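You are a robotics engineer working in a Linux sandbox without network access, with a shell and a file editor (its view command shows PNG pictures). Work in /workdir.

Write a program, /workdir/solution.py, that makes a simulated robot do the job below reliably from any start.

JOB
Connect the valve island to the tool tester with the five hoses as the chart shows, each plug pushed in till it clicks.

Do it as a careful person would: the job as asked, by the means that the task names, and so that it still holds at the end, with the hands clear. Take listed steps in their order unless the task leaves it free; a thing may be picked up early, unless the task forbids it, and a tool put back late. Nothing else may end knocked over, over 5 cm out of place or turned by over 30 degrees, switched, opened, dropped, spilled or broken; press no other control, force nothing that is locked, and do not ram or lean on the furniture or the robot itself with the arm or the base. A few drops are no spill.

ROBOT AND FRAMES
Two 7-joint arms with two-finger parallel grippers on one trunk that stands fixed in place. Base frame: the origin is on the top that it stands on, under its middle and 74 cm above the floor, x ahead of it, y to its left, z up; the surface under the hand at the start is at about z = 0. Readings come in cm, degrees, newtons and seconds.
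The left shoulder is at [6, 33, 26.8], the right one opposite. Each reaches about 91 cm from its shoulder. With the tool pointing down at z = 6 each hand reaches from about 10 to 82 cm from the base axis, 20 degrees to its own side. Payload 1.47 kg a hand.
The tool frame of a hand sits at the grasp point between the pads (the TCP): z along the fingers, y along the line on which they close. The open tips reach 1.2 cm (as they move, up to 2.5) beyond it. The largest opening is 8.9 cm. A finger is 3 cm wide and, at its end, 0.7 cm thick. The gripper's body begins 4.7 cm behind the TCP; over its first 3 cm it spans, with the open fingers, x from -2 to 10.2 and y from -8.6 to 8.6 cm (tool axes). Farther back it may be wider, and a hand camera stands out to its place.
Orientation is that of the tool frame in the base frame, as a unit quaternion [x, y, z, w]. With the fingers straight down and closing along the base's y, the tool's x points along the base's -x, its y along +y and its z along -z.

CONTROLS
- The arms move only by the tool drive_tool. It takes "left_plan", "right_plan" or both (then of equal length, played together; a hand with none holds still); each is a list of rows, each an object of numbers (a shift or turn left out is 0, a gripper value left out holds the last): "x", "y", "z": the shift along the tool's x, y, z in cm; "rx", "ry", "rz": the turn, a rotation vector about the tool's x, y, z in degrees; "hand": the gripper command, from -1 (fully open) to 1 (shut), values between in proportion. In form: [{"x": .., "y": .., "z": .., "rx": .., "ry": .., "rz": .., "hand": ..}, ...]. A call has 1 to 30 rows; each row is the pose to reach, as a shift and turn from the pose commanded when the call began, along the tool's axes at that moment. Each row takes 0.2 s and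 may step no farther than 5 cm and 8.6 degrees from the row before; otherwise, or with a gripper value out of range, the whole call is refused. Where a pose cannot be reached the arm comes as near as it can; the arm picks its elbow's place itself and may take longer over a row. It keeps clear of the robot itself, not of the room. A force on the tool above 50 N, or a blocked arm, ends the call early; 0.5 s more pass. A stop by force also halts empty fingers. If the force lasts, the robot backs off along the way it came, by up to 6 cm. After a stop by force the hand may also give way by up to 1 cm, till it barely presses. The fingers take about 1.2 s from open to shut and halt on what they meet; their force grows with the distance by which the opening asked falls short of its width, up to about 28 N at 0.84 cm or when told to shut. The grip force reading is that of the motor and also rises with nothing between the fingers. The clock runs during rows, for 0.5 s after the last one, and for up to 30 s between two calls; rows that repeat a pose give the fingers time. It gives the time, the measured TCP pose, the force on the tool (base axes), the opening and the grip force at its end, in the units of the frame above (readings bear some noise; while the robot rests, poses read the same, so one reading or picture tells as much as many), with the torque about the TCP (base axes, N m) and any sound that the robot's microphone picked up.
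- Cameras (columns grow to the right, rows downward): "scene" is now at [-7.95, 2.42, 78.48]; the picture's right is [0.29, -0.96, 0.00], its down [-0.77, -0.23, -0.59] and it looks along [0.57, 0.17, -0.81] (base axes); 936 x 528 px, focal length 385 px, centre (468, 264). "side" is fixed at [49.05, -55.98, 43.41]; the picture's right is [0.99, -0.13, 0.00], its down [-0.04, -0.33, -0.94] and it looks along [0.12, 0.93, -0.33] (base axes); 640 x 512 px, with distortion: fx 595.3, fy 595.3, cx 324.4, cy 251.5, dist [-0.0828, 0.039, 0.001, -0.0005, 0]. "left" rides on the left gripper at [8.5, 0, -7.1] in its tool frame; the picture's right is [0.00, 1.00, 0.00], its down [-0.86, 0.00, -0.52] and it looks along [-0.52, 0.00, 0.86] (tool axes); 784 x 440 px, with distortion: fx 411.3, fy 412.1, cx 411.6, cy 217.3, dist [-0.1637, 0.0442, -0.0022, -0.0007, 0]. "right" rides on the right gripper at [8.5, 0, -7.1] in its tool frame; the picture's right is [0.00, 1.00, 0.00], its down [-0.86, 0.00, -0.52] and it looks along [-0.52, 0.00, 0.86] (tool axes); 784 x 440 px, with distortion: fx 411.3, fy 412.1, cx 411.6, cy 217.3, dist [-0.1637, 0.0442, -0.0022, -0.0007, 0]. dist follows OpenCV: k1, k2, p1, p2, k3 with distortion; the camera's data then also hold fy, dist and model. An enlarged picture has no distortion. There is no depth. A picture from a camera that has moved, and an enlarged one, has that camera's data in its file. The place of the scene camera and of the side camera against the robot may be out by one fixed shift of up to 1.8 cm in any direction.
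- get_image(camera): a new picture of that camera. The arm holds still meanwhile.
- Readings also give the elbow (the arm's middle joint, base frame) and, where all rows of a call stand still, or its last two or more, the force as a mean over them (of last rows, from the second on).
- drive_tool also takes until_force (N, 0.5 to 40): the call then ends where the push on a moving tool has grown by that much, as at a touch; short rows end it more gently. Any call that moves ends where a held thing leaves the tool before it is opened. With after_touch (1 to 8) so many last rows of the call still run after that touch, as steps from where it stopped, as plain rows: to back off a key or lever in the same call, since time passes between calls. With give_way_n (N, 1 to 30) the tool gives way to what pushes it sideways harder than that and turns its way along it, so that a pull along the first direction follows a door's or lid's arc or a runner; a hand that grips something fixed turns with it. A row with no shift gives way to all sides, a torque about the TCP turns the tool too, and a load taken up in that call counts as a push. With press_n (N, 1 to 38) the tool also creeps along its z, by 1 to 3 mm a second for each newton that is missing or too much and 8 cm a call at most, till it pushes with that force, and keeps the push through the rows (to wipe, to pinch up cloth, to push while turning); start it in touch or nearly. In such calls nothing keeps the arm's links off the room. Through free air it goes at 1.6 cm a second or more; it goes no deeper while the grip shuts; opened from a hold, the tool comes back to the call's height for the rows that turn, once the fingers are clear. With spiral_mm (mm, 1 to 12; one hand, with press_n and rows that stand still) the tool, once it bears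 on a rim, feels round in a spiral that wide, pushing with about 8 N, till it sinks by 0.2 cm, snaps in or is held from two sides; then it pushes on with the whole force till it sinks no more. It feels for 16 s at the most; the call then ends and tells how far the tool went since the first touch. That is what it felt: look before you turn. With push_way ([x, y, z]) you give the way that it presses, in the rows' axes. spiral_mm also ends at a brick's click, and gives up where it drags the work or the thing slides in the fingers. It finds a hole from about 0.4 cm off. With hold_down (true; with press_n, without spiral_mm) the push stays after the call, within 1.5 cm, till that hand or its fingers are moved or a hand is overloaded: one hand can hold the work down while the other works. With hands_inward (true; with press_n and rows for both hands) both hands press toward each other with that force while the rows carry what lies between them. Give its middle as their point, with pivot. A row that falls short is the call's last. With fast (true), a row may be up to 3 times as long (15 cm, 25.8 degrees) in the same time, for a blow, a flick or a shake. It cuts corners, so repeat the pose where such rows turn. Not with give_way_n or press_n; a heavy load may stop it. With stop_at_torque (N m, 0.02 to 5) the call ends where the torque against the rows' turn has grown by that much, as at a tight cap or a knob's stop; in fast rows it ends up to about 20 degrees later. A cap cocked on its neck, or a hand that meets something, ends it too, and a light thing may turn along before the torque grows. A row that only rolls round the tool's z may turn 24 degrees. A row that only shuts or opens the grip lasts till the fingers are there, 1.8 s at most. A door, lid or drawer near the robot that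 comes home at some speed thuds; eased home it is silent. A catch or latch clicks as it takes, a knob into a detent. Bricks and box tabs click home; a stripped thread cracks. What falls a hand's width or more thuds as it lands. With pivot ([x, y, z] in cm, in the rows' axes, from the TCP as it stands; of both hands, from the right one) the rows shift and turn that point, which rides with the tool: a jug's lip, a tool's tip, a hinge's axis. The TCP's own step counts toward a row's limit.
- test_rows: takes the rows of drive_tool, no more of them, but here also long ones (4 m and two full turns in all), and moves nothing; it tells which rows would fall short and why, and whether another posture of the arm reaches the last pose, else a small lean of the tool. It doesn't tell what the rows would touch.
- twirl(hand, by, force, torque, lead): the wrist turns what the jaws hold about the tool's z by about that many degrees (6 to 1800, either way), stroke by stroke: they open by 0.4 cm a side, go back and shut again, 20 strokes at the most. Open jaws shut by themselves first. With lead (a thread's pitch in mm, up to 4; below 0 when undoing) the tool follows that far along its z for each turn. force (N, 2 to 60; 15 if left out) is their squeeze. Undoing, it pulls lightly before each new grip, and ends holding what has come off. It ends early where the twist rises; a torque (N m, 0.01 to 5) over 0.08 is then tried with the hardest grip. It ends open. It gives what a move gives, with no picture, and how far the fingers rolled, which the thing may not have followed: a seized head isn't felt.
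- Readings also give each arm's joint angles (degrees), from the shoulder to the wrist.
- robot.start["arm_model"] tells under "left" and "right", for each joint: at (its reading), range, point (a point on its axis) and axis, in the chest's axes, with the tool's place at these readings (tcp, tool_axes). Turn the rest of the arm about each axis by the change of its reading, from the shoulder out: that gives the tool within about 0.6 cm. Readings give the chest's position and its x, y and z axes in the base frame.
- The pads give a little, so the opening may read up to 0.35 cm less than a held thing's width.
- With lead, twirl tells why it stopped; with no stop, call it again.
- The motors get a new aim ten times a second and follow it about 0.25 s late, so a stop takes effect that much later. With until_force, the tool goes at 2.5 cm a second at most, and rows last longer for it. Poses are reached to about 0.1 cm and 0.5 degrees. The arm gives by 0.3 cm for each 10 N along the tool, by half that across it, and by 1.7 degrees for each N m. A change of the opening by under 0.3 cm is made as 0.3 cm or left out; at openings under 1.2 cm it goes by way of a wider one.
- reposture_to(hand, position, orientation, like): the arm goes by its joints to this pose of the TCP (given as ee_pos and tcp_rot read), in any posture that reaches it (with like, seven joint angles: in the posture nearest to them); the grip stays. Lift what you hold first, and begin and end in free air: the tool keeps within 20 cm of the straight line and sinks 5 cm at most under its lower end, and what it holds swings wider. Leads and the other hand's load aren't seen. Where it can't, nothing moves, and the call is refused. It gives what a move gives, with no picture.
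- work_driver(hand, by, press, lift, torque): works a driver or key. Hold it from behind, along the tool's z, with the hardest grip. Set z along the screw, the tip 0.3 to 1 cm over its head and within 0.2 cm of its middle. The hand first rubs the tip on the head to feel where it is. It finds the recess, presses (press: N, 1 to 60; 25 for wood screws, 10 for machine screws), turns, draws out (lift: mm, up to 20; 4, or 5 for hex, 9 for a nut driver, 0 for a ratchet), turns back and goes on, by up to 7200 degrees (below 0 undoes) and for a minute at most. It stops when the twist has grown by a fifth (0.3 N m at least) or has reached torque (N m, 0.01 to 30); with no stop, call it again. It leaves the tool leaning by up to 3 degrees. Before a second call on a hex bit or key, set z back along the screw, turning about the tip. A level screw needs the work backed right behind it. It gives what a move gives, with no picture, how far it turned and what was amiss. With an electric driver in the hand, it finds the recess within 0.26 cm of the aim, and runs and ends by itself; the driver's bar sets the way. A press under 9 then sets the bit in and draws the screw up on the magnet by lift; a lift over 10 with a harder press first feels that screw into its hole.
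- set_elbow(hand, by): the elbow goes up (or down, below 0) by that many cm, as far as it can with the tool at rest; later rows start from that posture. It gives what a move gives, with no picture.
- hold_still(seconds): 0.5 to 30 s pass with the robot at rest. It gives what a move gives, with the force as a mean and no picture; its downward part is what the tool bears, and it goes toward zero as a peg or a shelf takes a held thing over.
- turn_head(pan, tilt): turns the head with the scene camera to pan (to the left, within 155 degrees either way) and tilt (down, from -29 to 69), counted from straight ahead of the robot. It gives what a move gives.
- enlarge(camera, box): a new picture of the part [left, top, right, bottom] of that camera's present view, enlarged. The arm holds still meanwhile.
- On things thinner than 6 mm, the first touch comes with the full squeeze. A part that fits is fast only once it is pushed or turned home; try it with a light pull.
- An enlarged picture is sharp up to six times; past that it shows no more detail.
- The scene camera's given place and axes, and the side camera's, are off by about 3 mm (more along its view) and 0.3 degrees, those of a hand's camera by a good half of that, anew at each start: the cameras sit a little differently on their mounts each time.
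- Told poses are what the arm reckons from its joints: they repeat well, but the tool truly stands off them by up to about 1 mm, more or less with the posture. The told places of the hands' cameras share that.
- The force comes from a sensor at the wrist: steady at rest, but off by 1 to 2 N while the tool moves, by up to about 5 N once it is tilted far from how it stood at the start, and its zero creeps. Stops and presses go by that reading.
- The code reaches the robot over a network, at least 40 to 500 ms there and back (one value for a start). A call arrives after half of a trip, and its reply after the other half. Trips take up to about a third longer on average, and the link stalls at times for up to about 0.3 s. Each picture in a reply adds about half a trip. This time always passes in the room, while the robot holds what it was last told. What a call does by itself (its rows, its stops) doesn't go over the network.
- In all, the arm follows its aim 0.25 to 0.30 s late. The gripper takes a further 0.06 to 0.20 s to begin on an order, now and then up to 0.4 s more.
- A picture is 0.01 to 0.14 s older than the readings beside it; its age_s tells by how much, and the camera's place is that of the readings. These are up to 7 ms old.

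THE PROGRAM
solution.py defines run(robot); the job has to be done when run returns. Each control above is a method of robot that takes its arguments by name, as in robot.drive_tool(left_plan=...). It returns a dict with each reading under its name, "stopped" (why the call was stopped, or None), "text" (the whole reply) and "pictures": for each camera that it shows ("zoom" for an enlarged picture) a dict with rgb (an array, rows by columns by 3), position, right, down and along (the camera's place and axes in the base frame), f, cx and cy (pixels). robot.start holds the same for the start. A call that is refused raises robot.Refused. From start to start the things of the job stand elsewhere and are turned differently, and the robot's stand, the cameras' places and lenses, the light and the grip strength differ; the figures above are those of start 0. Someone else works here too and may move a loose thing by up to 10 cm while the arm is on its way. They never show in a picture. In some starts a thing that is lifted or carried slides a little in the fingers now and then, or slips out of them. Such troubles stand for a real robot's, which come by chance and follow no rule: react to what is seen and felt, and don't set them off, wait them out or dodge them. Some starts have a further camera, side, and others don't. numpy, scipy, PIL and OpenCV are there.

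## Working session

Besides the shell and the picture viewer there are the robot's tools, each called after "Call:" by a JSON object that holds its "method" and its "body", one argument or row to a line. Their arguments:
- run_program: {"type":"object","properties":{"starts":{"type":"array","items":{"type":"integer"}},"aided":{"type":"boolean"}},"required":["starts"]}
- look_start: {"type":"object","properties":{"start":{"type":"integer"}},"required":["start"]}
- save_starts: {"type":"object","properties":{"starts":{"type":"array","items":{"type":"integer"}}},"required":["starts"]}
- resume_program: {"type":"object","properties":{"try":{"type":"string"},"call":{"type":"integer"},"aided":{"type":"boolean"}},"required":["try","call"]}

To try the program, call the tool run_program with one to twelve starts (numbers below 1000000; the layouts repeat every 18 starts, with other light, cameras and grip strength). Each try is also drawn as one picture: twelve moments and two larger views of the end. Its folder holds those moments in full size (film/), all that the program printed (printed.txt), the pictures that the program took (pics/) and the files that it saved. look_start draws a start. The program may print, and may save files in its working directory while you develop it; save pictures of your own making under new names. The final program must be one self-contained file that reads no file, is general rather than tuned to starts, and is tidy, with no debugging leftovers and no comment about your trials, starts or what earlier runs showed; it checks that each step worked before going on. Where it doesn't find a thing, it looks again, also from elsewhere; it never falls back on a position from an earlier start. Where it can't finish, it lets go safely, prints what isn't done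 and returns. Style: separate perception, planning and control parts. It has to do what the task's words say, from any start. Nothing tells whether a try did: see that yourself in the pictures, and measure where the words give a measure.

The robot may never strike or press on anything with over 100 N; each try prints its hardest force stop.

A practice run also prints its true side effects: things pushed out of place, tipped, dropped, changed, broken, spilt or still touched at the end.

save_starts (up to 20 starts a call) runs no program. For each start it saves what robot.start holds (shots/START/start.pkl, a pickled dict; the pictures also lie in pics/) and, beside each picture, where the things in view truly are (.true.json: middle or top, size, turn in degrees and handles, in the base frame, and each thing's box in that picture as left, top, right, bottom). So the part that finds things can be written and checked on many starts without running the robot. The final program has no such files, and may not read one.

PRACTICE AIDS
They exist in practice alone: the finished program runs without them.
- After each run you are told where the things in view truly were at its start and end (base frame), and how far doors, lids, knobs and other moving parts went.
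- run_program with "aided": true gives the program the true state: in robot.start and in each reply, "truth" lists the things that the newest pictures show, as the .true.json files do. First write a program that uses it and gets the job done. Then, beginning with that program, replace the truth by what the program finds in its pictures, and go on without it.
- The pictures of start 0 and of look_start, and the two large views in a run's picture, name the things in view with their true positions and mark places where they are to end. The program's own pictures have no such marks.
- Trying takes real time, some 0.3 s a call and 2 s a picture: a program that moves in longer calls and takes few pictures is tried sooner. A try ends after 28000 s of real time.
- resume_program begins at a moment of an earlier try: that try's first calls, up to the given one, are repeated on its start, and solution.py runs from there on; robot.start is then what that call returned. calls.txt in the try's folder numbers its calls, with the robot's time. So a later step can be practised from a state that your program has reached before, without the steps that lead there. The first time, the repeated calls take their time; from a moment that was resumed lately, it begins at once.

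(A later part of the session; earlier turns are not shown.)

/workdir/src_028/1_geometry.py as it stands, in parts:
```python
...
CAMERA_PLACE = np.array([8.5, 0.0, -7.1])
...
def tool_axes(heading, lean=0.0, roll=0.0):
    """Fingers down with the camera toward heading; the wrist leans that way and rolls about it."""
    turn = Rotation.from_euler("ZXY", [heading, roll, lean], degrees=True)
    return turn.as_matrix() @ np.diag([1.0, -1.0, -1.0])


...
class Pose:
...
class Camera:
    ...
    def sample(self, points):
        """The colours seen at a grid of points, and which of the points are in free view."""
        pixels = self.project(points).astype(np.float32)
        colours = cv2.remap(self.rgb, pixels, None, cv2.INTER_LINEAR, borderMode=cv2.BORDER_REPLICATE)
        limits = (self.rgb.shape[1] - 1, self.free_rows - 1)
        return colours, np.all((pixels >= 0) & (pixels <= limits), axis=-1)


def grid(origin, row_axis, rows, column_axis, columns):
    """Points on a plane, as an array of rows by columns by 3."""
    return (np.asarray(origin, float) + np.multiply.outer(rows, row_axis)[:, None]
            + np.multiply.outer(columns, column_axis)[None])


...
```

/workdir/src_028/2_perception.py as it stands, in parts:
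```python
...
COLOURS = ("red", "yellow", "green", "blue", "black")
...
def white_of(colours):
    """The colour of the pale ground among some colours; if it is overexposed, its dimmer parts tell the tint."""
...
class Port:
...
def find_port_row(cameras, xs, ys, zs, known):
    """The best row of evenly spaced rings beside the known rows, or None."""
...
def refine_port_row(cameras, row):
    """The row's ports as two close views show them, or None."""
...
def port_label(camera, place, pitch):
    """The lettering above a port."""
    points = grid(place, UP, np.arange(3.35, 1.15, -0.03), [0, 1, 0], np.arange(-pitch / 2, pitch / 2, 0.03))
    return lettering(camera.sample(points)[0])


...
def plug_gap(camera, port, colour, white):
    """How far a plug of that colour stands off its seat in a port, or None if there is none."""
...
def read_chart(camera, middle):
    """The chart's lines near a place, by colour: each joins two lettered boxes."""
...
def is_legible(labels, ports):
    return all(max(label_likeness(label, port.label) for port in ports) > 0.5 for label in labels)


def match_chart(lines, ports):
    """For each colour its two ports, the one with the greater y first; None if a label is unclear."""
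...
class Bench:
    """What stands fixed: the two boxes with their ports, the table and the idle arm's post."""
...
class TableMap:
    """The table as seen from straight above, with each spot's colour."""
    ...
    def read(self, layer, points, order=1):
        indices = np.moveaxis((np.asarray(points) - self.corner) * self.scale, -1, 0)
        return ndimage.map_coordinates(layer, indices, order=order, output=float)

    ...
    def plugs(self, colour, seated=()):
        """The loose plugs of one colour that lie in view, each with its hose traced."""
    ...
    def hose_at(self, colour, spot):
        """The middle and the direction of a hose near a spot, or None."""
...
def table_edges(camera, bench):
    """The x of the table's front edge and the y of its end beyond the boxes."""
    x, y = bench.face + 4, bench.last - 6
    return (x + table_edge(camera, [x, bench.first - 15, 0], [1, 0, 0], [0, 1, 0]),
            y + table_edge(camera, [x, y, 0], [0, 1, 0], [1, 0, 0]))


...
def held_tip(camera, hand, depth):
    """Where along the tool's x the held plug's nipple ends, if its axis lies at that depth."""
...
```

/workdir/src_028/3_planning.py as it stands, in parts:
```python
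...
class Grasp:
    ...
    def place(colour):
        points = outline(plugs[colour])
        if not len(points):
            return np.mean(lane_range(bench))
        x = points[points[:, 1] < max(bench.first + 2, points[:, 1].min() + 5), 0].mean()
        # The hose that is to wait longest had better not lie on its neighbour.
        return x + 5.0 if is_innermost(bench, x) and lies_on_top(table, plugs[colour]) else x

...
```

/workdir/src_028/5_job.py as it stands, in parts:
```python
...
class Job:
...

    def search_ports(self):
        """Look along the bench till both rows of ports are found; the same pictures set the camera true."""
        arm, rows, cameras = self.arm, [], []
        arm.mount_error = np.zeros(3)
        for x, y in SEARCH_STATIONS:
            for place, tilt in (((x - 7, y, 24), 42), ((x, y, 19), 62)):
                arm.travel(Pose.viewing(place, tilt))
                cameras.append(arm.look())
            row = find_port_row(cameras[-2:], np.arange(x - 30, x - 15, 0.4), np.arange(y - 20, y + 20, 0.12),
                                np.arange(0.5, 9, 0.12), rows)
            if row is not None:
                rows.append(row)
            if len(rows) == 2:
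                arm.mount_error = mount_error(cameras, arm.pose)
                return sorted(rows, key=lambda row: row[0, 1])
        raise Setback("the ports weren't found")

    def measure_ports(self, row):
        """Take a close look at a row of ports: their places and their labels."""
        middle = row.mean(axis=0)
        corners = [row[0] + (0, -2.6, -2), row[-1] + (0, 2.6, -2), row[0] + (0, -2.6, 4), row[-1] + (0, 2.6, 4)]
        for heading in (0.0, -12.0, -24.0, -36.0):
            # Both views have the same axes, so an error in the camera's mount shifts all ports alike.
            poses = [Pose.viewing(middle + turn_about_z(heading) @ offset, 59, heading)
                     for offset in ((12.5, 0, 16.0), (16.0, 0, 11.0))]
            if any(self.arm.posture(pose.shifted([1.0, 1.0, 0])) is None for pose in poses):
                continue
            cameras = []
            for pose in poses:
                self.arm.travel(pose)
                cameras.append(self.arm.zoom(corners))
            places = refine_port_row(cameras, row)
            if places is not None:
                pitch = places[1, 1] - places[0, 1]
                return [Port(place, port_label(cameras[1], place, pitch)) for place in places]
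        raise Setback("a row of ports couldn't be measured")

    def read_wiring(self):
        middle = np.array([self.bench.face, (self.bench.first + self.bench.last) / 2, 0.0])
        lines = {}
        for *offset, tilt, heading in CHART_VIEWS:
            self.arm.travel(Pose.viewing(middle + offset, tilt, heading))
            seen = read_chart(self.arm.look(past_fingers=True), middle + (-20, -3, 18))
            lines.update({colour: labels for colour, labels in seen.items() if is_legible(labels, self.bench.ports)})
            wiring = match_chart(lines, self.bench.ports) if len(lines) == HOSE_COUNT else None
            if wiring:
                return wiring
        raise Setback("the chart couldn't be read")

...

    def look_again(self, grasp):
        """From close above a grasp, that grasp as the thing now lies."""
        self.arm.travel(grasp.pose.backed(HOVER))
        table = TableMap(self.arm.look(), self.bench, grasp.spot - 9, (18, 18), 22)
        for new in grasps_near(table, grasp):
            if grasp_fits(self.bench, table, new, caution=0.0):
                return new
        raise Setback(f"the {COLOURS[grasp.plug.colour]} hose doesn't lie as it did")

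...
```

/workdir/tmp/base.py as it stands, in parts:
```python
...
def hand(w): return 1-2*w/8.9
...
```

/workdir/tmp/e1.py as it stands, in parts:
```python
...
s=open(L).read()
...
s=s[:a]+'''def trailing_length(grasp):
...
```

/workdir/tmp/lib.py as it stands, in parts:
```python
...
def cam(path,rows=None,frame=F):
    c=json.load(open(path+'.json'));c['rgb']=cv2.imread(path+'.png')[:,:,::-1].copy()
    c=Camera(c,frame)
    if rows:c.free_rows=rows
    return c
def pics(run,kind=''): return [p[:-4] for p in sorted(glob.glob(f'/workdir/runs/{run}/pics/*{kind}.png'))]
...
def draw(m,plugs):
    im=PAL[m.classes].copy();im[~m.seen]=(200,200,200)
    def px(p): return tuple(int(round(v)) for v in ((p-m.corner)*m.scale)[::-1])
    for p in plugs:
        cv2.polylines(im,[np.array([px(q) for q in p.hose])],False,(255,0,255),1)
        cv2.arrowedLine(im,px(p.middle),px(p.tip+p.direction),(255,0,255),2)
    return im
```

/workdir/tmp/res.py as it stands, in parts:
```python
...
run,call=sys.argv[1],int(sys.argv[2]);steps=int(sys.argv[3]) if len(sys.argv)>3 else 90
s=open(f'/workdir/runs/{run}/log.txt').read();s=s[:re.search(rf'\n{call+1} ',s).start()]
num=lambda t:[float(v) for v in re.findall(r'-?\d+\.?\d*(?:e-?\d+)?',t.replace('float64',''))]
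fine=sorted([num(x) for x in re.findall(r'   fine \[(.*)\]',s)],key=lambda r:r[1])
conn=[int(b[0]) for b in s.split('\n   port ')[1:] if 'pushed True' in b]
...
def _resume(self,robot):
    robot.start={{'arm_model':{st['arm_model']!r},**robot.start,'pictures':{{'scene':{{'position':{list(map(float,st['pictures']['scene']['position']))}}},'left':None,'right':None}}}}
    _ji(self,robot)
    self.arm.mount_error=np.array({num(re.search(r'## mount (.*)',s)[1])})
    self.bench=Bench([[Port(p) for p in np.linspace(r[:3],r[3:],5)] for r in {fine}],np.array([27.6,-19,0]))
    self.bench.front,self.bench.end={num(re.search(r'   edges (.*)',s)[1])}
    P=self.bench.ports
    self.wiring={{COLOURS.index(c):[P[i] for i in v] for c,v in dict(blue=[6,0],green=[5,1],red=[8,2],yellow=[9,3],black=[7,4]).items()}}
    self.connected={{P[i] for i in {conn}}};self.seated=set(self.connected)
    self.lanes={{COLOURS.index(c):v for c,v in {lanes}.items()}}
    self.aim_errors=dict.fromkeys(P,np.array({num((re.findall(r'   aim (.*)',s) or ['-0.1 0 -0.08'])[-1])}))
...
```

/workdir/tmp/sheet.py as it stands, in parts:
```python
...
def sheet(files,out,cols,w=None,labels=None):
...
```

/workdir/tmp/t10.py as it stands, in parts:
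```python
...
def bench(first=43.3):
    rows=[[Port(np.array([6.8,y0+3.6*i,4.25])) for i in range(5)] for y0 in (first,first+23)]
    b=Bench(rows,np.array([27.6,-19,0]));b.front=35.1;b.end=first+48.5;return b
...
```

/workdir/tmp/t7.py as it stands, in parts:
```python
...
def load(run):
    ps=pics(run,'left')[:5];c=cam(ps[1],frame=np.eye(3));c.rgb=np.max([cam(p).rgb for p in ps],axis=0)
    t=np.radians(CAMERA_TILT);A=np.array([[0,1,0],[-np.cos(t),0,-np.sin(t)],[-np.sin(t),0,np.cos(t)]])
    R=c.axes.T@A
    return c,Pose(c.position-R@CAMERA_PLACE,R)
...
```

View /workdir/tmp/s.jpg

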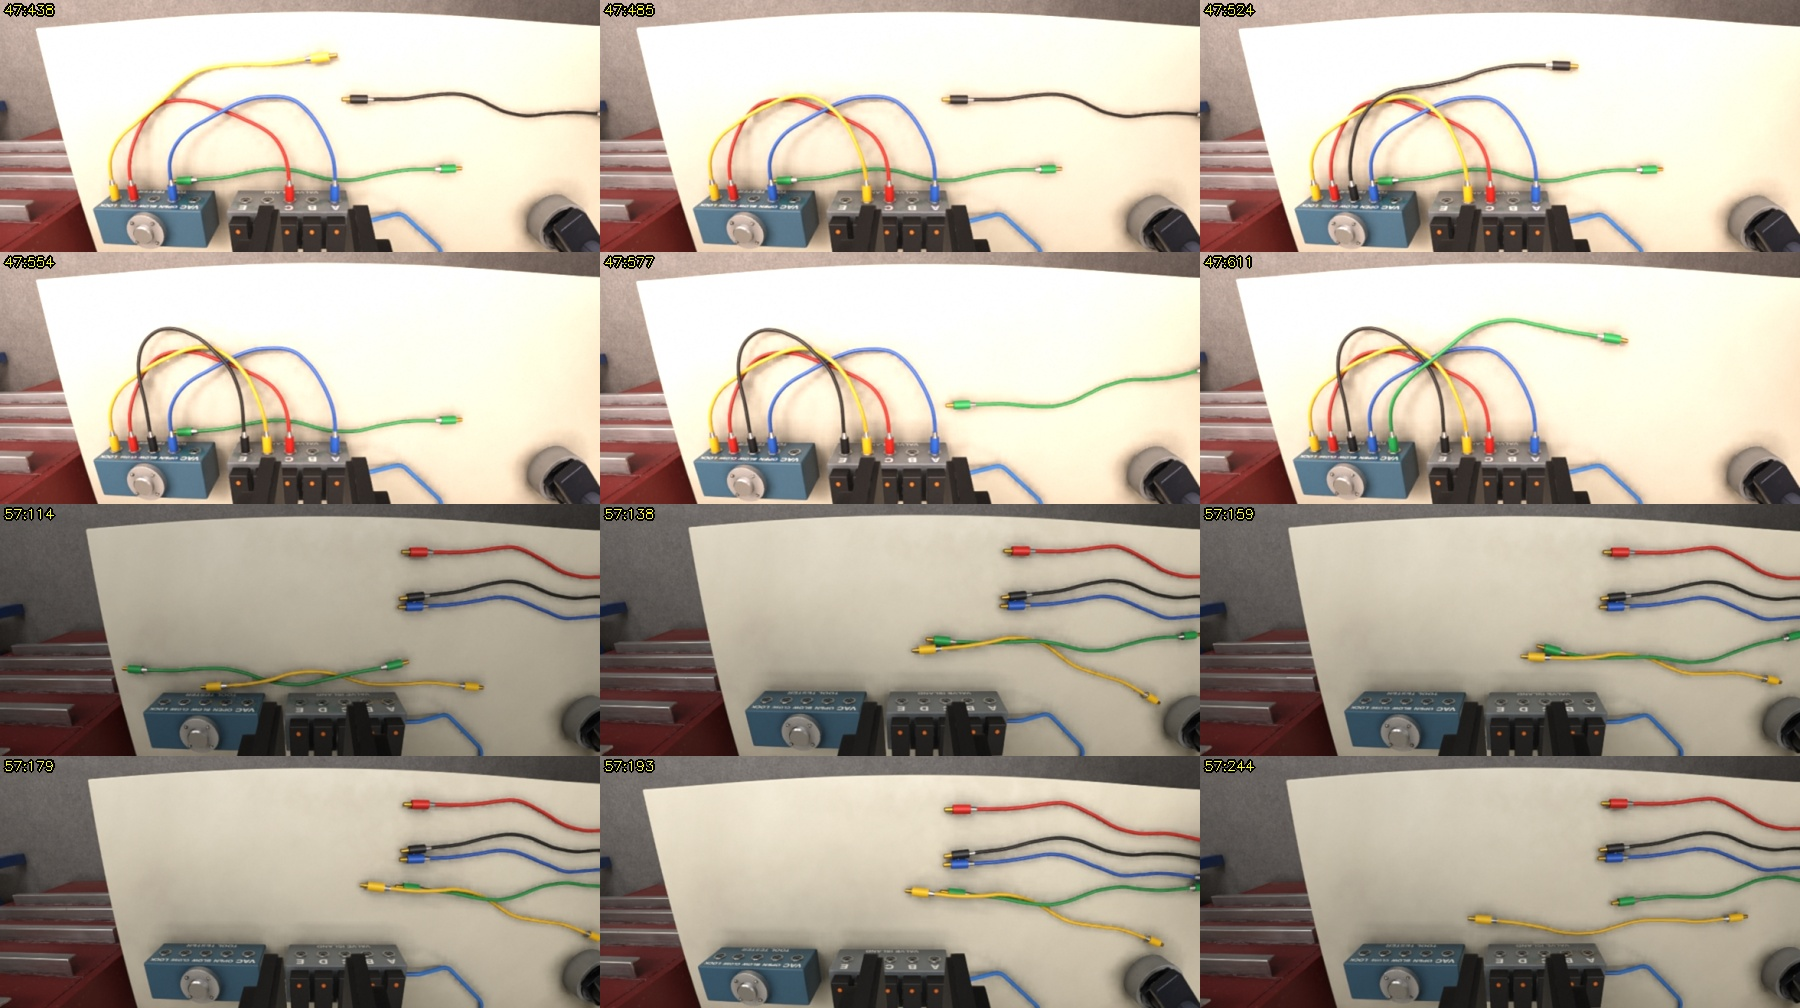

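```bash
cd /workdir && cat tmp/lib.py tmp/t10.py | head -40; grep -B8 "out of sight\|no loose plug" runs/028_start47/log.txt | grep "get_image\|plugs\|SETB" | cut -c1-120
```

```text
from copy import copy
import json,cv2,numpy as np,glob,time,pickle
exec(open('/workdir/src/1_geometry.py').read()+open('/workdir/src/2_perception.py').read())
np.set_printoptions(precision=2,suppress=True,linewidth=200)
F=turn_about_z(-45)
def cam(path,rows=None,frame=F):
    c=json.load(open(path+'.json'));c['rgb']=cv2.imread(path+'.png')[:,:,::-1].copy()
    c=Camera(c,frame)
    if rows:c.free_rows=rows
    return c
def pics(run,kind=''): return [p[:-4] for p in sorted(glob.glob(f'/workdir/runs/{run}/pics/*{kind}.png'))]
PAL=np.array([[0,0,255],[0,220,255],[0,180,0],[255,60,0],[0,0,0],[255,255,255]],np.uint8)
def draw(m,plugs):
    im=PAL[m.classes].copy();im[~m.seen]=(200,200,200)
    def px(p): return tuple(int(round(v)) for v in ((p-m.corner)*m.scale)[::-1])
    for p in plugs:
        cv2.polylines(im,[np.array([px(q) for q in p.hose])],False,(255,0,255),1)
        cv2.arrowedLine(im,px(p.middle),px(p.tip+p.direction),(255,0,255),2)
    return im
exec(open('/workdir/tmp/lib.py').read())
import sys
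sys.path.insert(0,'/workdir/tmp');from sheet import sheet
def bench(first=43.3):
    rows=[[Port(np.array([6.8,y0+3.6*i,4.25])) for i in range(5)] for y0 in (first,first+23)]
    b=Bench(rows,np.array([27.6,-19,0]));b.front=35.1;b.end=first+48.5;return b
if __name__=='__main__':
  ims=[]
  for run,n in (('016_start26',159),('016_start26',262),('016_start26',272),('016_start26',282),('016_start9',446)):
    c=cam(f'/workdir/runs/{run}/pics/{n:03d}_left',290)
    m=TableMap(c,bench(),(0.8,0),(42,96),10)
    pl=m.plugs(BLACK)
    print(run,n,m.white,[p.middle for p in pl])
    xs,ys=np.arange(420)/10,np.arange(960)/10
    col=c.sample(grid([0.8,0,0.72],[1,0,0],xs,[0,1,0],ys))[0].astype(np.uint8)[:,:,::-1]
    ims+=[col[120:350,200:900].copy(),draw(m,pl)[120:350,200:900].copy()]
  sheet(ims,'/workdir/tmp/s.jpg',2,900)
375 get_image look<survey<handle_next<advance
   plugs yellow []
   plugs green [([10.74, 23.71], -89, 103, 0.8), ([8.54, 69.19], 94, 103, 1.6)]
   plugs black []
   SETBACK the yellow hose's free end is out of sight
394 get_image look<survey<handle_next<advance
   plugs yellow []
   plugs green [([10.69, 23.71], -89, 102, 0.8), ([8.49, 69.13], 94, 104, 0.8)]
   plugs black []
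   SETBACK the yellow hose's free end is out of sight
439 get_image look<survey<handle_next<advance
   plugs green [([8.52, 69.07], 94, 103, 2.4), ([10.69, 23.61], -88, 103, 2.0)]
   plugs black []
   SETBACK no loose plug can be taken
```

```bash
cd /workdir && cat > tmp/t21.py <<'EOF'
exec(open('/workdir/tmp/t10.py').read().split("if __name__")[0])
def view(run,n,box=(20,330,150,800),first=43.3):
    c=cam(f'/workdir/runs/{run}/pics/{n:03d}_left',290)
    m=TableMap(c,bench(first),(0.8,0),(42,96),10)
    pl=[p for k in range(5) for p in m.plugs(k)]
    print(run,n,m.white,[(COLOURS[p.colour][:3],p.middle.round().tolist(),round(p.covered,1)) for p in pl])
    xs,ys=np.arange(420)/10,np.arange(960)/10
    col=c.sample(grid([0.8,0,0.72],[1,0,0],xs,[0,1,0],ys))[0].astype(np.uint8)[:,:,::-1]
    a,b,d,e=box
    return m,col,[col[a:b,d:e].copy(),draw(m,pl)[a:b,d:e].copy()]
if __name__=='__main__':
    ims=[]
    print([p[-8:-5] for p in pics('028_start47','left') if json.load(open(p+'.json'))['position'][2]>47])
    for run,n in (('028_start47',438),('028_start47',554),('028_start57',32)):
        m,col,i=view(run,n);ims+=i
        if n==438:
            print(col[290,440:480:4,::-1].tolist());print(col[280:304:2,460,::-1].tolist())
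    sheet(ims,'/workdir/tmp/s.jpg',2,900)
EOF
python3 tmp/t21.py
```

```text
['032', '058', '086', '112', '133', '171', '198', '218', '242', '274', '293', '331', '363', '401', '418', '438', '485', '524', '554', '577', '611']
028_start47 438 [299.42 271.2  238.67] [('gre', [10.0, 24.0], 1.2), ('gre', [8.0, 70.0], 1.2)]
[[254, 254, 238], [254, 254, 233], [254, 254, 232], [254, 253, 228], [254, 253, 226], [254, 253, 227], [254, 254, 235], [254, 254, 240], [254, 254, 240], [254, 254, 243]]
[[253, 254, 139], [254, 251, 139], [253, 242, 182], [254, 243, 213], [254, 249, 222], [254, 253, 227], [255, 255, 234], [255, 255, 237], [254, 254, 239], [255, 254, 245], [254, 254, 249], [254, 254, 251]]
028_start47 554 [302.5  273.56 240.25] [('gre', [10.0, 24.0], 3.6), ('gre', [8.0, 69.0], 3.6)]
028_start57 32 [189.05 180.   160.74] [('red', [30.0, 31.0], 0.0), ('red', [30.0, 76.0], 0.0), ('yel', [8.0, 27.0], 0.8), ('yel', [8.0, 73.0], 0.8), ('gre', [12.0, 42.0], 1.6), ('gre', [11.0, 87.0], 2.0), ('blu', [21.0, 40.0], 0.0), ('blu', [21.0, 85.0], 0.0), ('bla', [29.0, 38.0], 0.0), ('bla', [26.0, 83.0], 0.0)]
```

View /workdir/tmp/s.jpg

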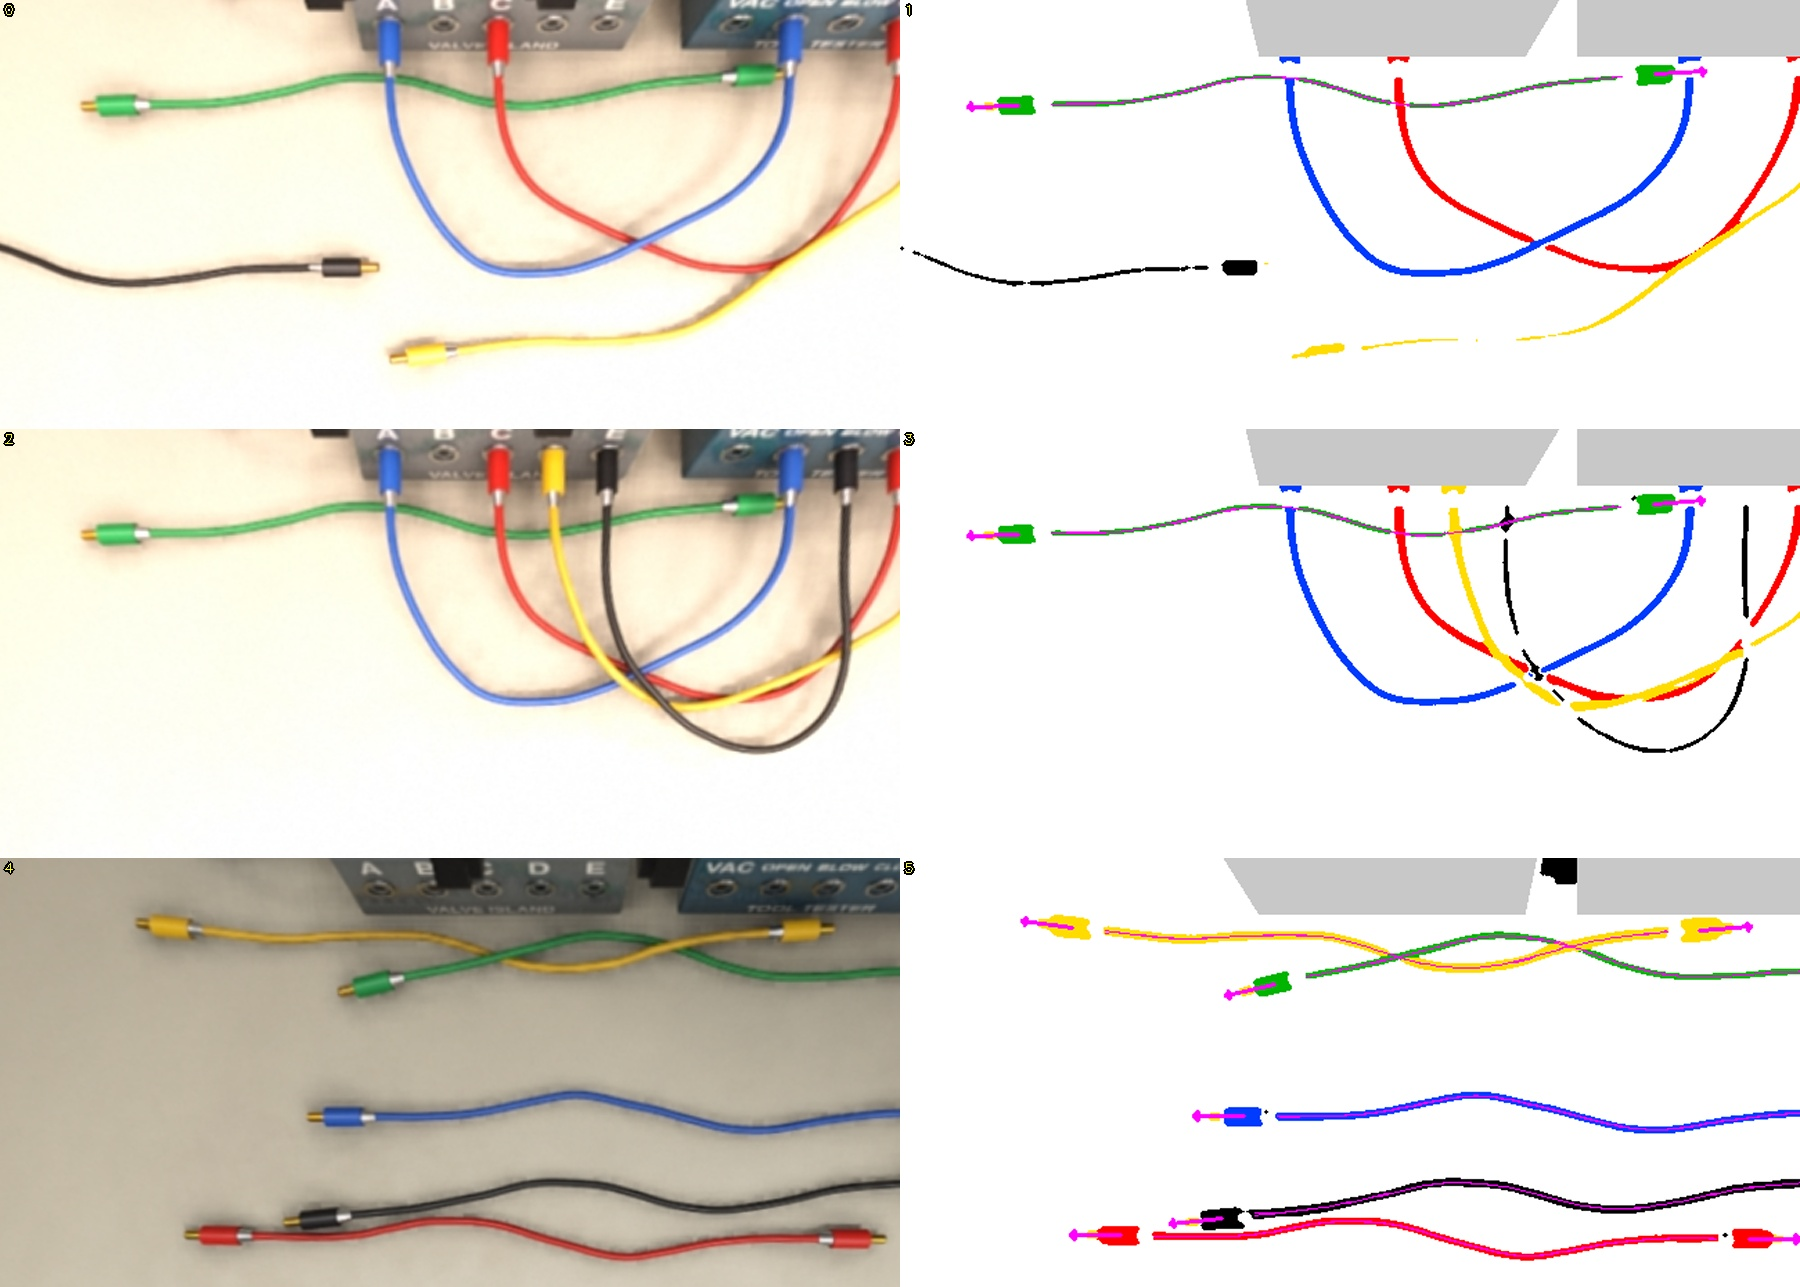

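```bash
cd /workdir && cat > tmp/t22.py <<'EOF'
exec(open('/workdir/tmp/t10.py').read().split("if __name__")[0])
import os
seen={}
for r in sorted(os.listdir('runs')):
    if int(r[:3])<14 or 'start' not in r or not os.path.isdir('runs/'+r): continue
    s=int(r.split('start')[1])
    f=[p for p in pics(r,'left') if json.load(open(p+'.json'))['position'][2]>47 and 20<int(p[-8:-5])<45]
    if f: seen[s]=f[0]
out=[]
for s,p in seen.items():
    im=cv2.imread(p+'.png')[60:200,200:600,::-1].reshape(-1,3).astype(float)
    g=cv2.imread(p+'.png',0).astype(np.float32)[:290]
    sharp=np.percentile(np.abs(cv2.Laplacian(cv2.GaussianBlur(g,(0,0),0.7),-1)),99.5)/np.percentile(np.abs(cv2.Laplacian(cv2.GaussianBlur(g,(0,0),2.0),-1)),99.5)
    out.append((np.median(im,axis=0).mean(),s,np.median(im,axis=0).astype(int).tolist(),round(float(sharp),1)))
print(' '.join(f'{s}:{c}/{sh}'.replace(' ','') for m,s,c,sh in sorted(out)))
pickle.dump(seen,open('tmp/firsts.pkl','wb'))
c=cam('/workdir/runs/028_start47/pics/438_left',290)
xs,ys=np.arange(420)/10,np.arange(960)/10
col=c.sample(grid([0.8,0,0.72],[1,0,0],xs,[0,1,0],ys))[0].astype(int)
print('black plug',col[203:224:2,398].tolist());print('black hose',col[217:232:2,290].tolist());print('yellow hose',col[258:274:2,540].tolist())
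print('shadow',col[150:170:4,612].tolist())
EOF
python3 tmp/t22.py
```

```text
45:[134,129,115]/4.9 42:[168,154,134]/3.6 14:[175,157,128]/3.4 48:[183,160,137]/4.0 5:[173,162,146]/3.3 57:[186,177,158]/4.0 11:[195,181,162]/3.2 37:[202,186,168]/5.2 12:[207,193,160]/4.2 49:[203,189,170]/5.1 3:[205,192,171]/4.6 20:[209,198,183]/3.7 13:[208,201,185]/4.8 44:[226,200,170]/3.8 41:[207,202,188]/3.5 4:[221,204,175]/2.8 40:[211,202,191]/4.2 52:[217,207,181]/5.1 55:[220,206,180]/2.9 0:[214,207,189]/4.2 16:[218,206,188]/3.9 50:[223,208,181]/2.6 6:[228,207,183]/5.1 15:[223,213,191]/5.7 39:[214,215,199]/3.6 28:[254,206,174]/5.3 18:[234,217,196]/4.8 56:[226,220,205]/6.1 10:[243,223,189]/3.8 8:[236,224,214]/4.5 1:[240,230,206]/3.9 2:[231,229,216]/6.0 7:[236,226,215]/4.2 9:[246,234,212]/5.4 17:[241,237,223]/4.1 26:[254,247,222]/4.9 36:[254,250,230]/3.6 47:[255,254,240]/3.7
black plug [[218, 194, 170], [172, 153, 135], [80, 66, 55], [62, 52, 47], [101, 89, 85], [142, 127, 122], [118, 105, 99], [83, 71, 65], [110, 95, 82], [245, 226, 204], [255, 239, 213]]
black hose [[154, 134, 118], [98, 85, 76], [103, 89, 79], [197, 177, 159], [255, 238, 211], [254, 241, 215], [254, 248, 224], [254, 254, 230]]
yellow hose [[255, 253, 232], [255, 246, 219], [254, 233, 186], [239, 209, 107], [254, 252, 132], [252, 252, 155], [255, 255, 198], [255, 255, 231]]
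shadow [[254, 255, 233], [255, 254, 232], [254, 253, 229], [255, 251, 226], [254, 248, 222]]
```

```bash
cd /workdir && sed -n '/^def refine_port_row/,/^def plug_gap/p' src/2_perception.py | head -62; cat > tmp/t23.py <<'EOF'
# re-exposure test: t23.py kinds levels runs...
exec(open('/workdir/tmp/t10.py').read().split("if __name__")[0])
import re
WIR=dict(blue=[6,0],green=[5,1],red=[8,2],yellow=[9,3],black=[7,4]);COL={p:COLOURS.index(c) for c,v in WIR.items() for p in v}
num=lambda t:np.array([float(v) for v in re.findall(r'-?\d+\.?\d*(?:e-?\d+)?',t.replace('float64',''))])
def records(run):
    L=open(f'/workdir/runs/{run}/log.txt').read().split('\n');out=[]
    P=pics(run);hand=[p for p in P if p.endswith('left') and json.load(open(p+'.json')).get('age_s') is not None or p.endswith('left')]
    zooms=[p for p in P if p.endswith('zoom')];zi=0;take=None;last=None
    for i,l in enumerate(L):
        if l.startswith('## take'): take=l
        m=re.match(r'\d+ [\d.]+ \S+ p \[(.*?)\] h(-?\d+)',l)
        if m: last=(num(m[1]),float(m[2]))
        if re.match(r'\d+ enlarge',l): out.append((l.split()[2],zooms[zi],take,last,L[i-1:i+8]));zi+=1
        elif re.match(r'\d+ get_image',l): out.append((l.split()[2],None,take,last,L[i-1:i+8]))
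    looks=[i for i,o in enumerate(out) if o[1] is None];k=0
    for i in looks:
        p,h=out[i][3]
        while True:
            c=json.load(open(hand[k]+'.json'));k+=1
            d=np.array(c['position'])@F-p
            if abs(np.linalg.norm(d)-11.07)<0.08 and len(glob.glob(hand[k-1][:-5]+'_*.png'))==1: break
        out[i]=(out[i][0],hand[k-1])+out[i][2:]
    return out,'\n'.join(L)
def expose(c,gain,rng=np.random.default_rng(0)):
    c=copy(c);x=c.rgb*gain
    if gain<1: x=x+rng.normal(0,3.0,x.shape[:2]+(1,))+cv2.GaussianBlur(rng.normal(0,4.0,x.shape),(0,0),1.0)
    c.rgb=np.clip(x,0,255).round().astype(np.float32);return c
def test(run,kinds,levels,verbose=False):
    R,s=records(run)
    fine=sorted([num(x) for x in re.findall(r'   fine \[(.*)\]',s)],key=lambda r:r[1])
    rows=[[Port(p) for p in np.linspace(r[:3],r[3:],5)] for r in fine];b=Bench(rows,None);b.front,b.end=num(re.search(r'   edges (.*)',s)[1])
    of=lambda k:[r for r in R if k in r[0]]
    base=np.median(cv2.imread(of('survey')[0][1]+'.png')[60:200,200:600].reshape(-1,3),axis=0).mean()
    res={}
    for level in [base]+levels:
        g=level/base;E=lambda r,rows=None:expose(cam(r[1],rows),g);o={}
        if 's' in kinds:
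            o['survey']=[]
            for r in of('survey')[::2]:
                m=TableMap(E(r,290),b,(0.8,0),(42,96),10);o['survey'].append([p for k in range(5) for p in m.plugs(k) if p.middle[0]>9.5 or abs(p.direction[1])>.5])
            o['edges']=table_edges(E(of('survey')[0],290),b)
        if 'c' in kinds:
            o['close']=[]
            for r in of('look_again'):
                k=COLOURS.index(r[2].split()[2]);v=num(r[2]);m=TableMap(E(r,290),b,v[:2]-9,(18,18),22)
                if v[2]<5: p=min(m.plugs(k),key=lambda p:np.linalg.norm(p.middle-v[:2]),default=None);o['close'].append(p and (p.middle,p.direction))
                else: o['close'].append(m.hose_at(k,v[:2]))
        if 't' in kinds:
            o['tip']=[]
            for r in of('see_tip<connect'):
                c=E(r);ax=tool_axes(r[3][1],8);o['tip'].append(held_tip(c,Pose(c.position-ax@CAMERA_PLACE,ax),2.6))
            o['gap']=[]
            for row in rows:
                r=[r for r in of('inspect') if abs(cam(r[1]).position[1]-row[2].place[1])<1][-1];c=E(r)
                o['gap']+=[plug_gap(c,p,COL[b.ports.index(p)],white_of(c.rgb)) for p in row]
        if 'p' in kinds:
            S=[E(r) for r in of('search_ports')];found=[]
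            for c1,c2 in zip(S[::2],S[1::2]):
                x,y=c2.position[:2].round();row=find_port_row([c1,c2],np.arange(x-30,x-15,0.4),np.arange(y-20,y+20,0.12),np.arange(0.5,9,0.12),found)
                if row is not None: found.append(row)
            M=[E(r) for r in of('measure_ports')][-4:];pl=[];ports=[]
            for row,cs in zip(sorted(found,key=lambda r:-r[0,1]),(M[:2],M[2:])):
                q=refine_port_row(cs,row);pl.append(q)
                if q is not None: ports=[Port(p,port_label(cs[1],p,q[1,1]-q[0,1])) for p in q]+ports
            w=None
            if len(ports)==10:
                lines=read_chart(E(of('read_wiring')[0]),np.array([b.face-20,(b.first+b.last)/2-3,18]));lines={k:v for k,v in lines.items() if is_legible(v,ports)}
                w=match_chart(lines,ports) if len(lines)==5 else len(lines)
                if isinstance(w,dict): w={COLOURS[c]:[ports.index(p) for p in v] for c,v in w.items()}==WIR
            o['ports']=(len(found),len(ports) and np.abs(np.array([p.place for p in ports])-[p.place for p in b.ports][-len(ports):]).max().round(2),w)
        if level==base: ref=o;t=f'{run[9:]}({base:.0f})'
        t+=f' |{level:.0f}:' if level!=base else ''
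        if 's' in kinds:
            miss=[COLOURS[p.colour][:3] for A,B in zip(ref['survey'],o['survey']) for p in A if not any(q.colour==p.colour and np.linalg.norm(q.middle-p.middle)<.6 and q.direction@p.direction>.9 and len(q.hose)>.6*len(p.hose) for q in B)]
            extra=sum(not any(q.colour==p.colour and np.linalg.norm(q.middle-p.middle)<.6 for q in A) for A,B in zip(ref['survey'],o['survey']) for p in B)
            t+=f" S{sum(map(len,ref['survey']))}" if level==base else f" S-{''.join(f'{v}{k}' for k,v in Counter(miss).items())}+{extra}"+(' EDGE' if np.abs(np.subtract(o['edges'],ref['edges'])).max()>1 else '')
        if 'c' in kinds:
            bad=sum(a is not None and (c is None or np.linalg.norm(a[0]-c[0])>.3 or abs(a[1]@c[1])<.995) for a,c in zip(ref['close'],o['close']))
            t+=f" C{sum(a is not None for a in ref['close'])}/{len(ref['close'])}" if level==base else f' C-{bad}'
        if 't' in kinds:
            for k in ('tip','gap'):
                t+=f" {k[0].upper()}{sum(a is not None for a in ref[k])}" if level==base else f' {k[0].upper()}-{sum(a is not None and (c is None or abs(a-c)>.16) for a,c in zip(ref[k],o[k]))}'
        if 'p' in kinds: t+=' P%s,%s,%s'%o['ports']
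    print(t,flush=True)
if __name__=='__main__':
    for run in sys.argv[3:]: test(run,sys.argv[1],[float(v) for v in sys.argv[2].split(',')])
EOF
(python3 tmp/t23.py sctp 105,290,335 028_start57 028_start48 028_start50 > tmp/o1.txt 2>&1 &  python3 tmp/t23.py sctp 105,290,335 028_start52 028_start55 028_start47 > tmp/o2.txt 2>&1; wait); cat tmp/o1.txt tmp/o2.txt | tail -20
```

```text
def refine_port_row(cameras, row):
    """The row's ports as two close views show them, or None."""
    places = []
    for x, y, z in row:
        xs = x + np.arange(-1.2, 1.21, 0.1)
        ys, zs = y + np.arange(-2.4, 2.41, 0.05), z + np.arange(-2.7, 2.71, 0.05)
        volume = ring_volume(cameras, xs, ys, zs)
        if volume.max() < 0.35:
            return None
        i, k, j = ndimage.center_of_mass(np.maximum(volume - 0.9 * volume.max(), 0))
        places.append([xs[0] + 0.1 * i, ys[0] + 0.05 * j, zs[0] + 0.05 * k])
    places, order = np.array(places), np.arange(len(row))
    slope, start = np.polyfit(order, places, 1)
    line = start + np.outer(order, slope)
    line[:, 2] = places[:, 2].mean()
    return line if np.abs(line - places).max() < 0.4 else None


def lettering(patch):
    """The pale lettering on a dark patch: its picture at a fixed size, and its width by height."""
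    grey = cv2.normalize(cv2.GaussianBlur(patch.min(axis=-1), (0, 0), 0.8), None, 0, 255, cv2.NORM_MINMAX)
    _, ink = cv2.threshold(grey.astype(np.uint8), 0, 1, cv2.THRESH_OTSU)
    _, marks, stats, _ = cv2.connectedComponentsWithStats(ink)
    heights = stats[1:, cv2.CC_STAT_HEIGHT]
    if len(heights) == 0:
        return np.zeros((20, 60)), 1.0
    letters = np.isin(marks, 1 + np.flatnonzero(heights > 0.6 * heights.max()))
    left, top, width, height = cv2.boundingRect(letters.astype(np.uint8))
    picture = cv2.resize(grey[top:top + height, left:left + width], (60, 20), interpolation=cv2.INTER_AREA)
    picture = ndimage.gaussian_filter(picture, 1.0)
    picture -= picture.mean()
    return picture / (np.linalg.norm(picture) + 1e-6), width / height


def port_label(camera, place, pitch):
    """The lettering above a port."""
    points = grid(place, UP, np.arange(3.35, 1.15, -0.03), [0, 1, 0], np.arange(-pitch / 2, pitch / 2, 0.03))
    return lettering(camera.sample(points)[0])


def label_likeness(one, other):
    return float((one[0] * other[0]).sum() - 0.3 * abs(np.log(one[1] / other[1])))


def plug_gap(camera, port, colour, white):
    for run in sys.argv[3:]: test(run,sys.argv[1],[float(v) for v in sys.argv[2].split(',')])
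                             ~~~~^^^^^^^^^^^^^^^^^^^^^^^^^^^^^^^^^^^^^^^^^^^^^^^^^^^^^^^^^^^^
  File "/workdir/tmp/t23.py", line 30, in test
    R,s=records(run)
        ~~~~~~~^^^^^
  File "/workdir/tmp/t23.py", line 20, in records
    c=json.load(open(hand[k]+'.json'));k+=1
                     ~~~~^^^
IndexError: list index out of range
Traceback (most recent call last):
  File "/workdir/tmp/t23.py", line 87, in <module>
    for run in sys.argv[3:]: test(run,sys.argv[1],[float(v) for v in sys.argv[2].split(',')])
                             ~~~~^^^^^^^^^^^^^^^^^^^^^^^^^^^^^^^^^^^^^^^^^^^^^^^^^^^^^^^^^^^^
  File "/workdir/tmp/t23.py", line 30, in test
    R,s=records(run)
        ~~~~~~~^^^^^
  File "/workdir/tmp/t23.py", line 20, in records
    c=json.load(open(hand[k]+'.json'));k+=1
                     ~~~~^^^
IndexError: list index out of range
```

```bash
cd /workdir && ls runs/028_start57/pics | grep png | sed -n 1,48p | tr '\n' ' '; grep -E "^[0-9]+ (get_image|enlarge)" runs/028_start57/log.txt | head -16 | cut -d' ' -f1,2 | tr '\n' ' '; cat runs/028_start57/pics/032_left.json | tr -d ' \n' | cut -c1-400
```

```text
000_left.png 000_right.png 000_scene.png 000_side.png 010_left.png 012_left.png 014_left.png 017_left.png 019_zoom.png 021_zoom.png 024_zoom.png 026_zoom.png 028_left.png 032_left.png 035_left.png 060_left.png 062_left.png 088_left.png 090_left.png 114_left.png 116_left.png 138_left.png 140_left.png 159_left.png 161_left.png 179_left.png 182_left.png 186_left.png 188_left.png 193_left.png 195_left.png 244_left.png 246_left.png 253_zoom.png 258_zoom.png 280_left.png 283_left.png 300_left.png 302_left.png 306_left.png 309_left.png 324_left.png 326_left.png 332_zoom.png 335_zoom.png 355_left.png 357_left.png 364_zoom.png 8 get_image 10 get_image 12 get_image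 14 get_image 16 enlarge 18 enlarge 20 enlarge 22 enlarge 24 get_image 27 get_image 29 get_image 49 get_image 51 get_image 72 get_image 74 get_image 93 get_image {"position":[60.15,18.08,49.98],"right":[-0.7045,-0.7097,-0.0008],"down":[-0.6629,0.6576,0.3578],"along":[-0.2534,0.2526,-0.9338],"f":411.3,"cx":411.6,"cy":217.3,"fy":412.1,"dist":[-0.1637,0.0442,-0.0022,-0.0007,0],"model":"radial","age_s":0.045}
```

```bash
cd /workdir && python3 - <<'EOF'
s=open('tmp/t23.py').read()
a=s.index("    P=pics(run);hand");b=s.index("def expose")
s=s[:a]+'''    P=sorted([p for p in pics(run) if '/000_' not in p],key=lambda p:int(p.split('/')[-1].split('_')[0]));take=last=None
    for i,l in enumerate(L):
        if l.startswith('## take'): take=l
        m=re.match(r'\\d+ [\\d.]+ \\S+ p \\[(.*?)\\] h(-?\\d+)',l)
        if m: last=(num(m[1]),float(m[2]))
        if re.match(r'\\d+ (enlarge|get_image)',l): out.append((l.split()[2],P[len(out)],take,last))
    assert len(out)==len(P)
    return out,'\\n'.join(L)
'''+s[b:]
open('tmp/t23.py','w').write(s)
EOF
cat > tmp/x23.sh <<'EOF'
(python3 tmp/t23.py $1 $2 028_start57 028_start48 028_start50 > tmp/o1.txt 2>&1 &  python3 tmp/t23.py $1 $2 028_start52 028_start55 028_start47 > tmp/o2.txt 2>&1; wait); cat tmp/o1.txt tmp/o2.txt | tail -20
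EOF
time bash tmp/x23.sh sctp 105,290,335
```

```text
57(174) S69 C23/23 T0 G10 P2,0.25,True |105: S-1gre3bla+1 C-0 T-0 G-0 P2,0.25,True |290: S-1gre+0 C-0 T-0 G-0 P2,0.26,True |335: S-1gre6bla+0 C-0 T-0 G-0 P2,0.26,True
48(160) S64 C24/24 T0 G10 P2,0.19,True |105: S-1gre1bla+0 C-0 T-0 G-0 P2,0.19,True |290: S-3bla1gre+0 C-0 T-0 G-0 P2,0.19,True |335: S-9bla1red1gre+0 C-1 T-0 G-0 P2,0.19,True
50(204) S48 C17/17 T0 G10 P2,0.16,True |105: S-3bla+2 C-0 T-0 G-0 P2,0.16,True |290: S-2bla+1 C-0 T-0 G-0 P2,0.16,4 |335: S-3yel10bla+0 C-0 T-0 G-0 P2,0.16,3
52(202) S50 C16/16 T0 G10 P2,0.15,True |105: S-3bla+1 C-0 T-0 G-0 P2,0.15,True |290: S-+1 C-0 T-0 G-0 P2,0.14,True |335: S-1bla1yel+0 C-0 T-0 G-0 P2,0.14,True
55(202) S56 C19/19 T0 G10 P2,0.33,True |105: S-5bla+0 C-0 T-0 G-0 P2,0.33,True |290: S-1bla+0 C-0 T-0 G-0 P2,0.33,4 |335: S-9bla+0 C-0 T-0 G-0 P2,0.34,2
47(250) S61 C22/22 T0 G10 P2,0.53,True |105: S-2gre9bla+5 C-2 T-0 G-0 P2,0.53,True |290: S-1red4yel8bla+0 C-1 T-0 G-0 P2,0.53,True |335: S-4red10yel10bla+0 C-2 T-0 G-0 P2,0.52,2
real	2m30.169s
user	4m43.329s
sys	0m2.674s
```

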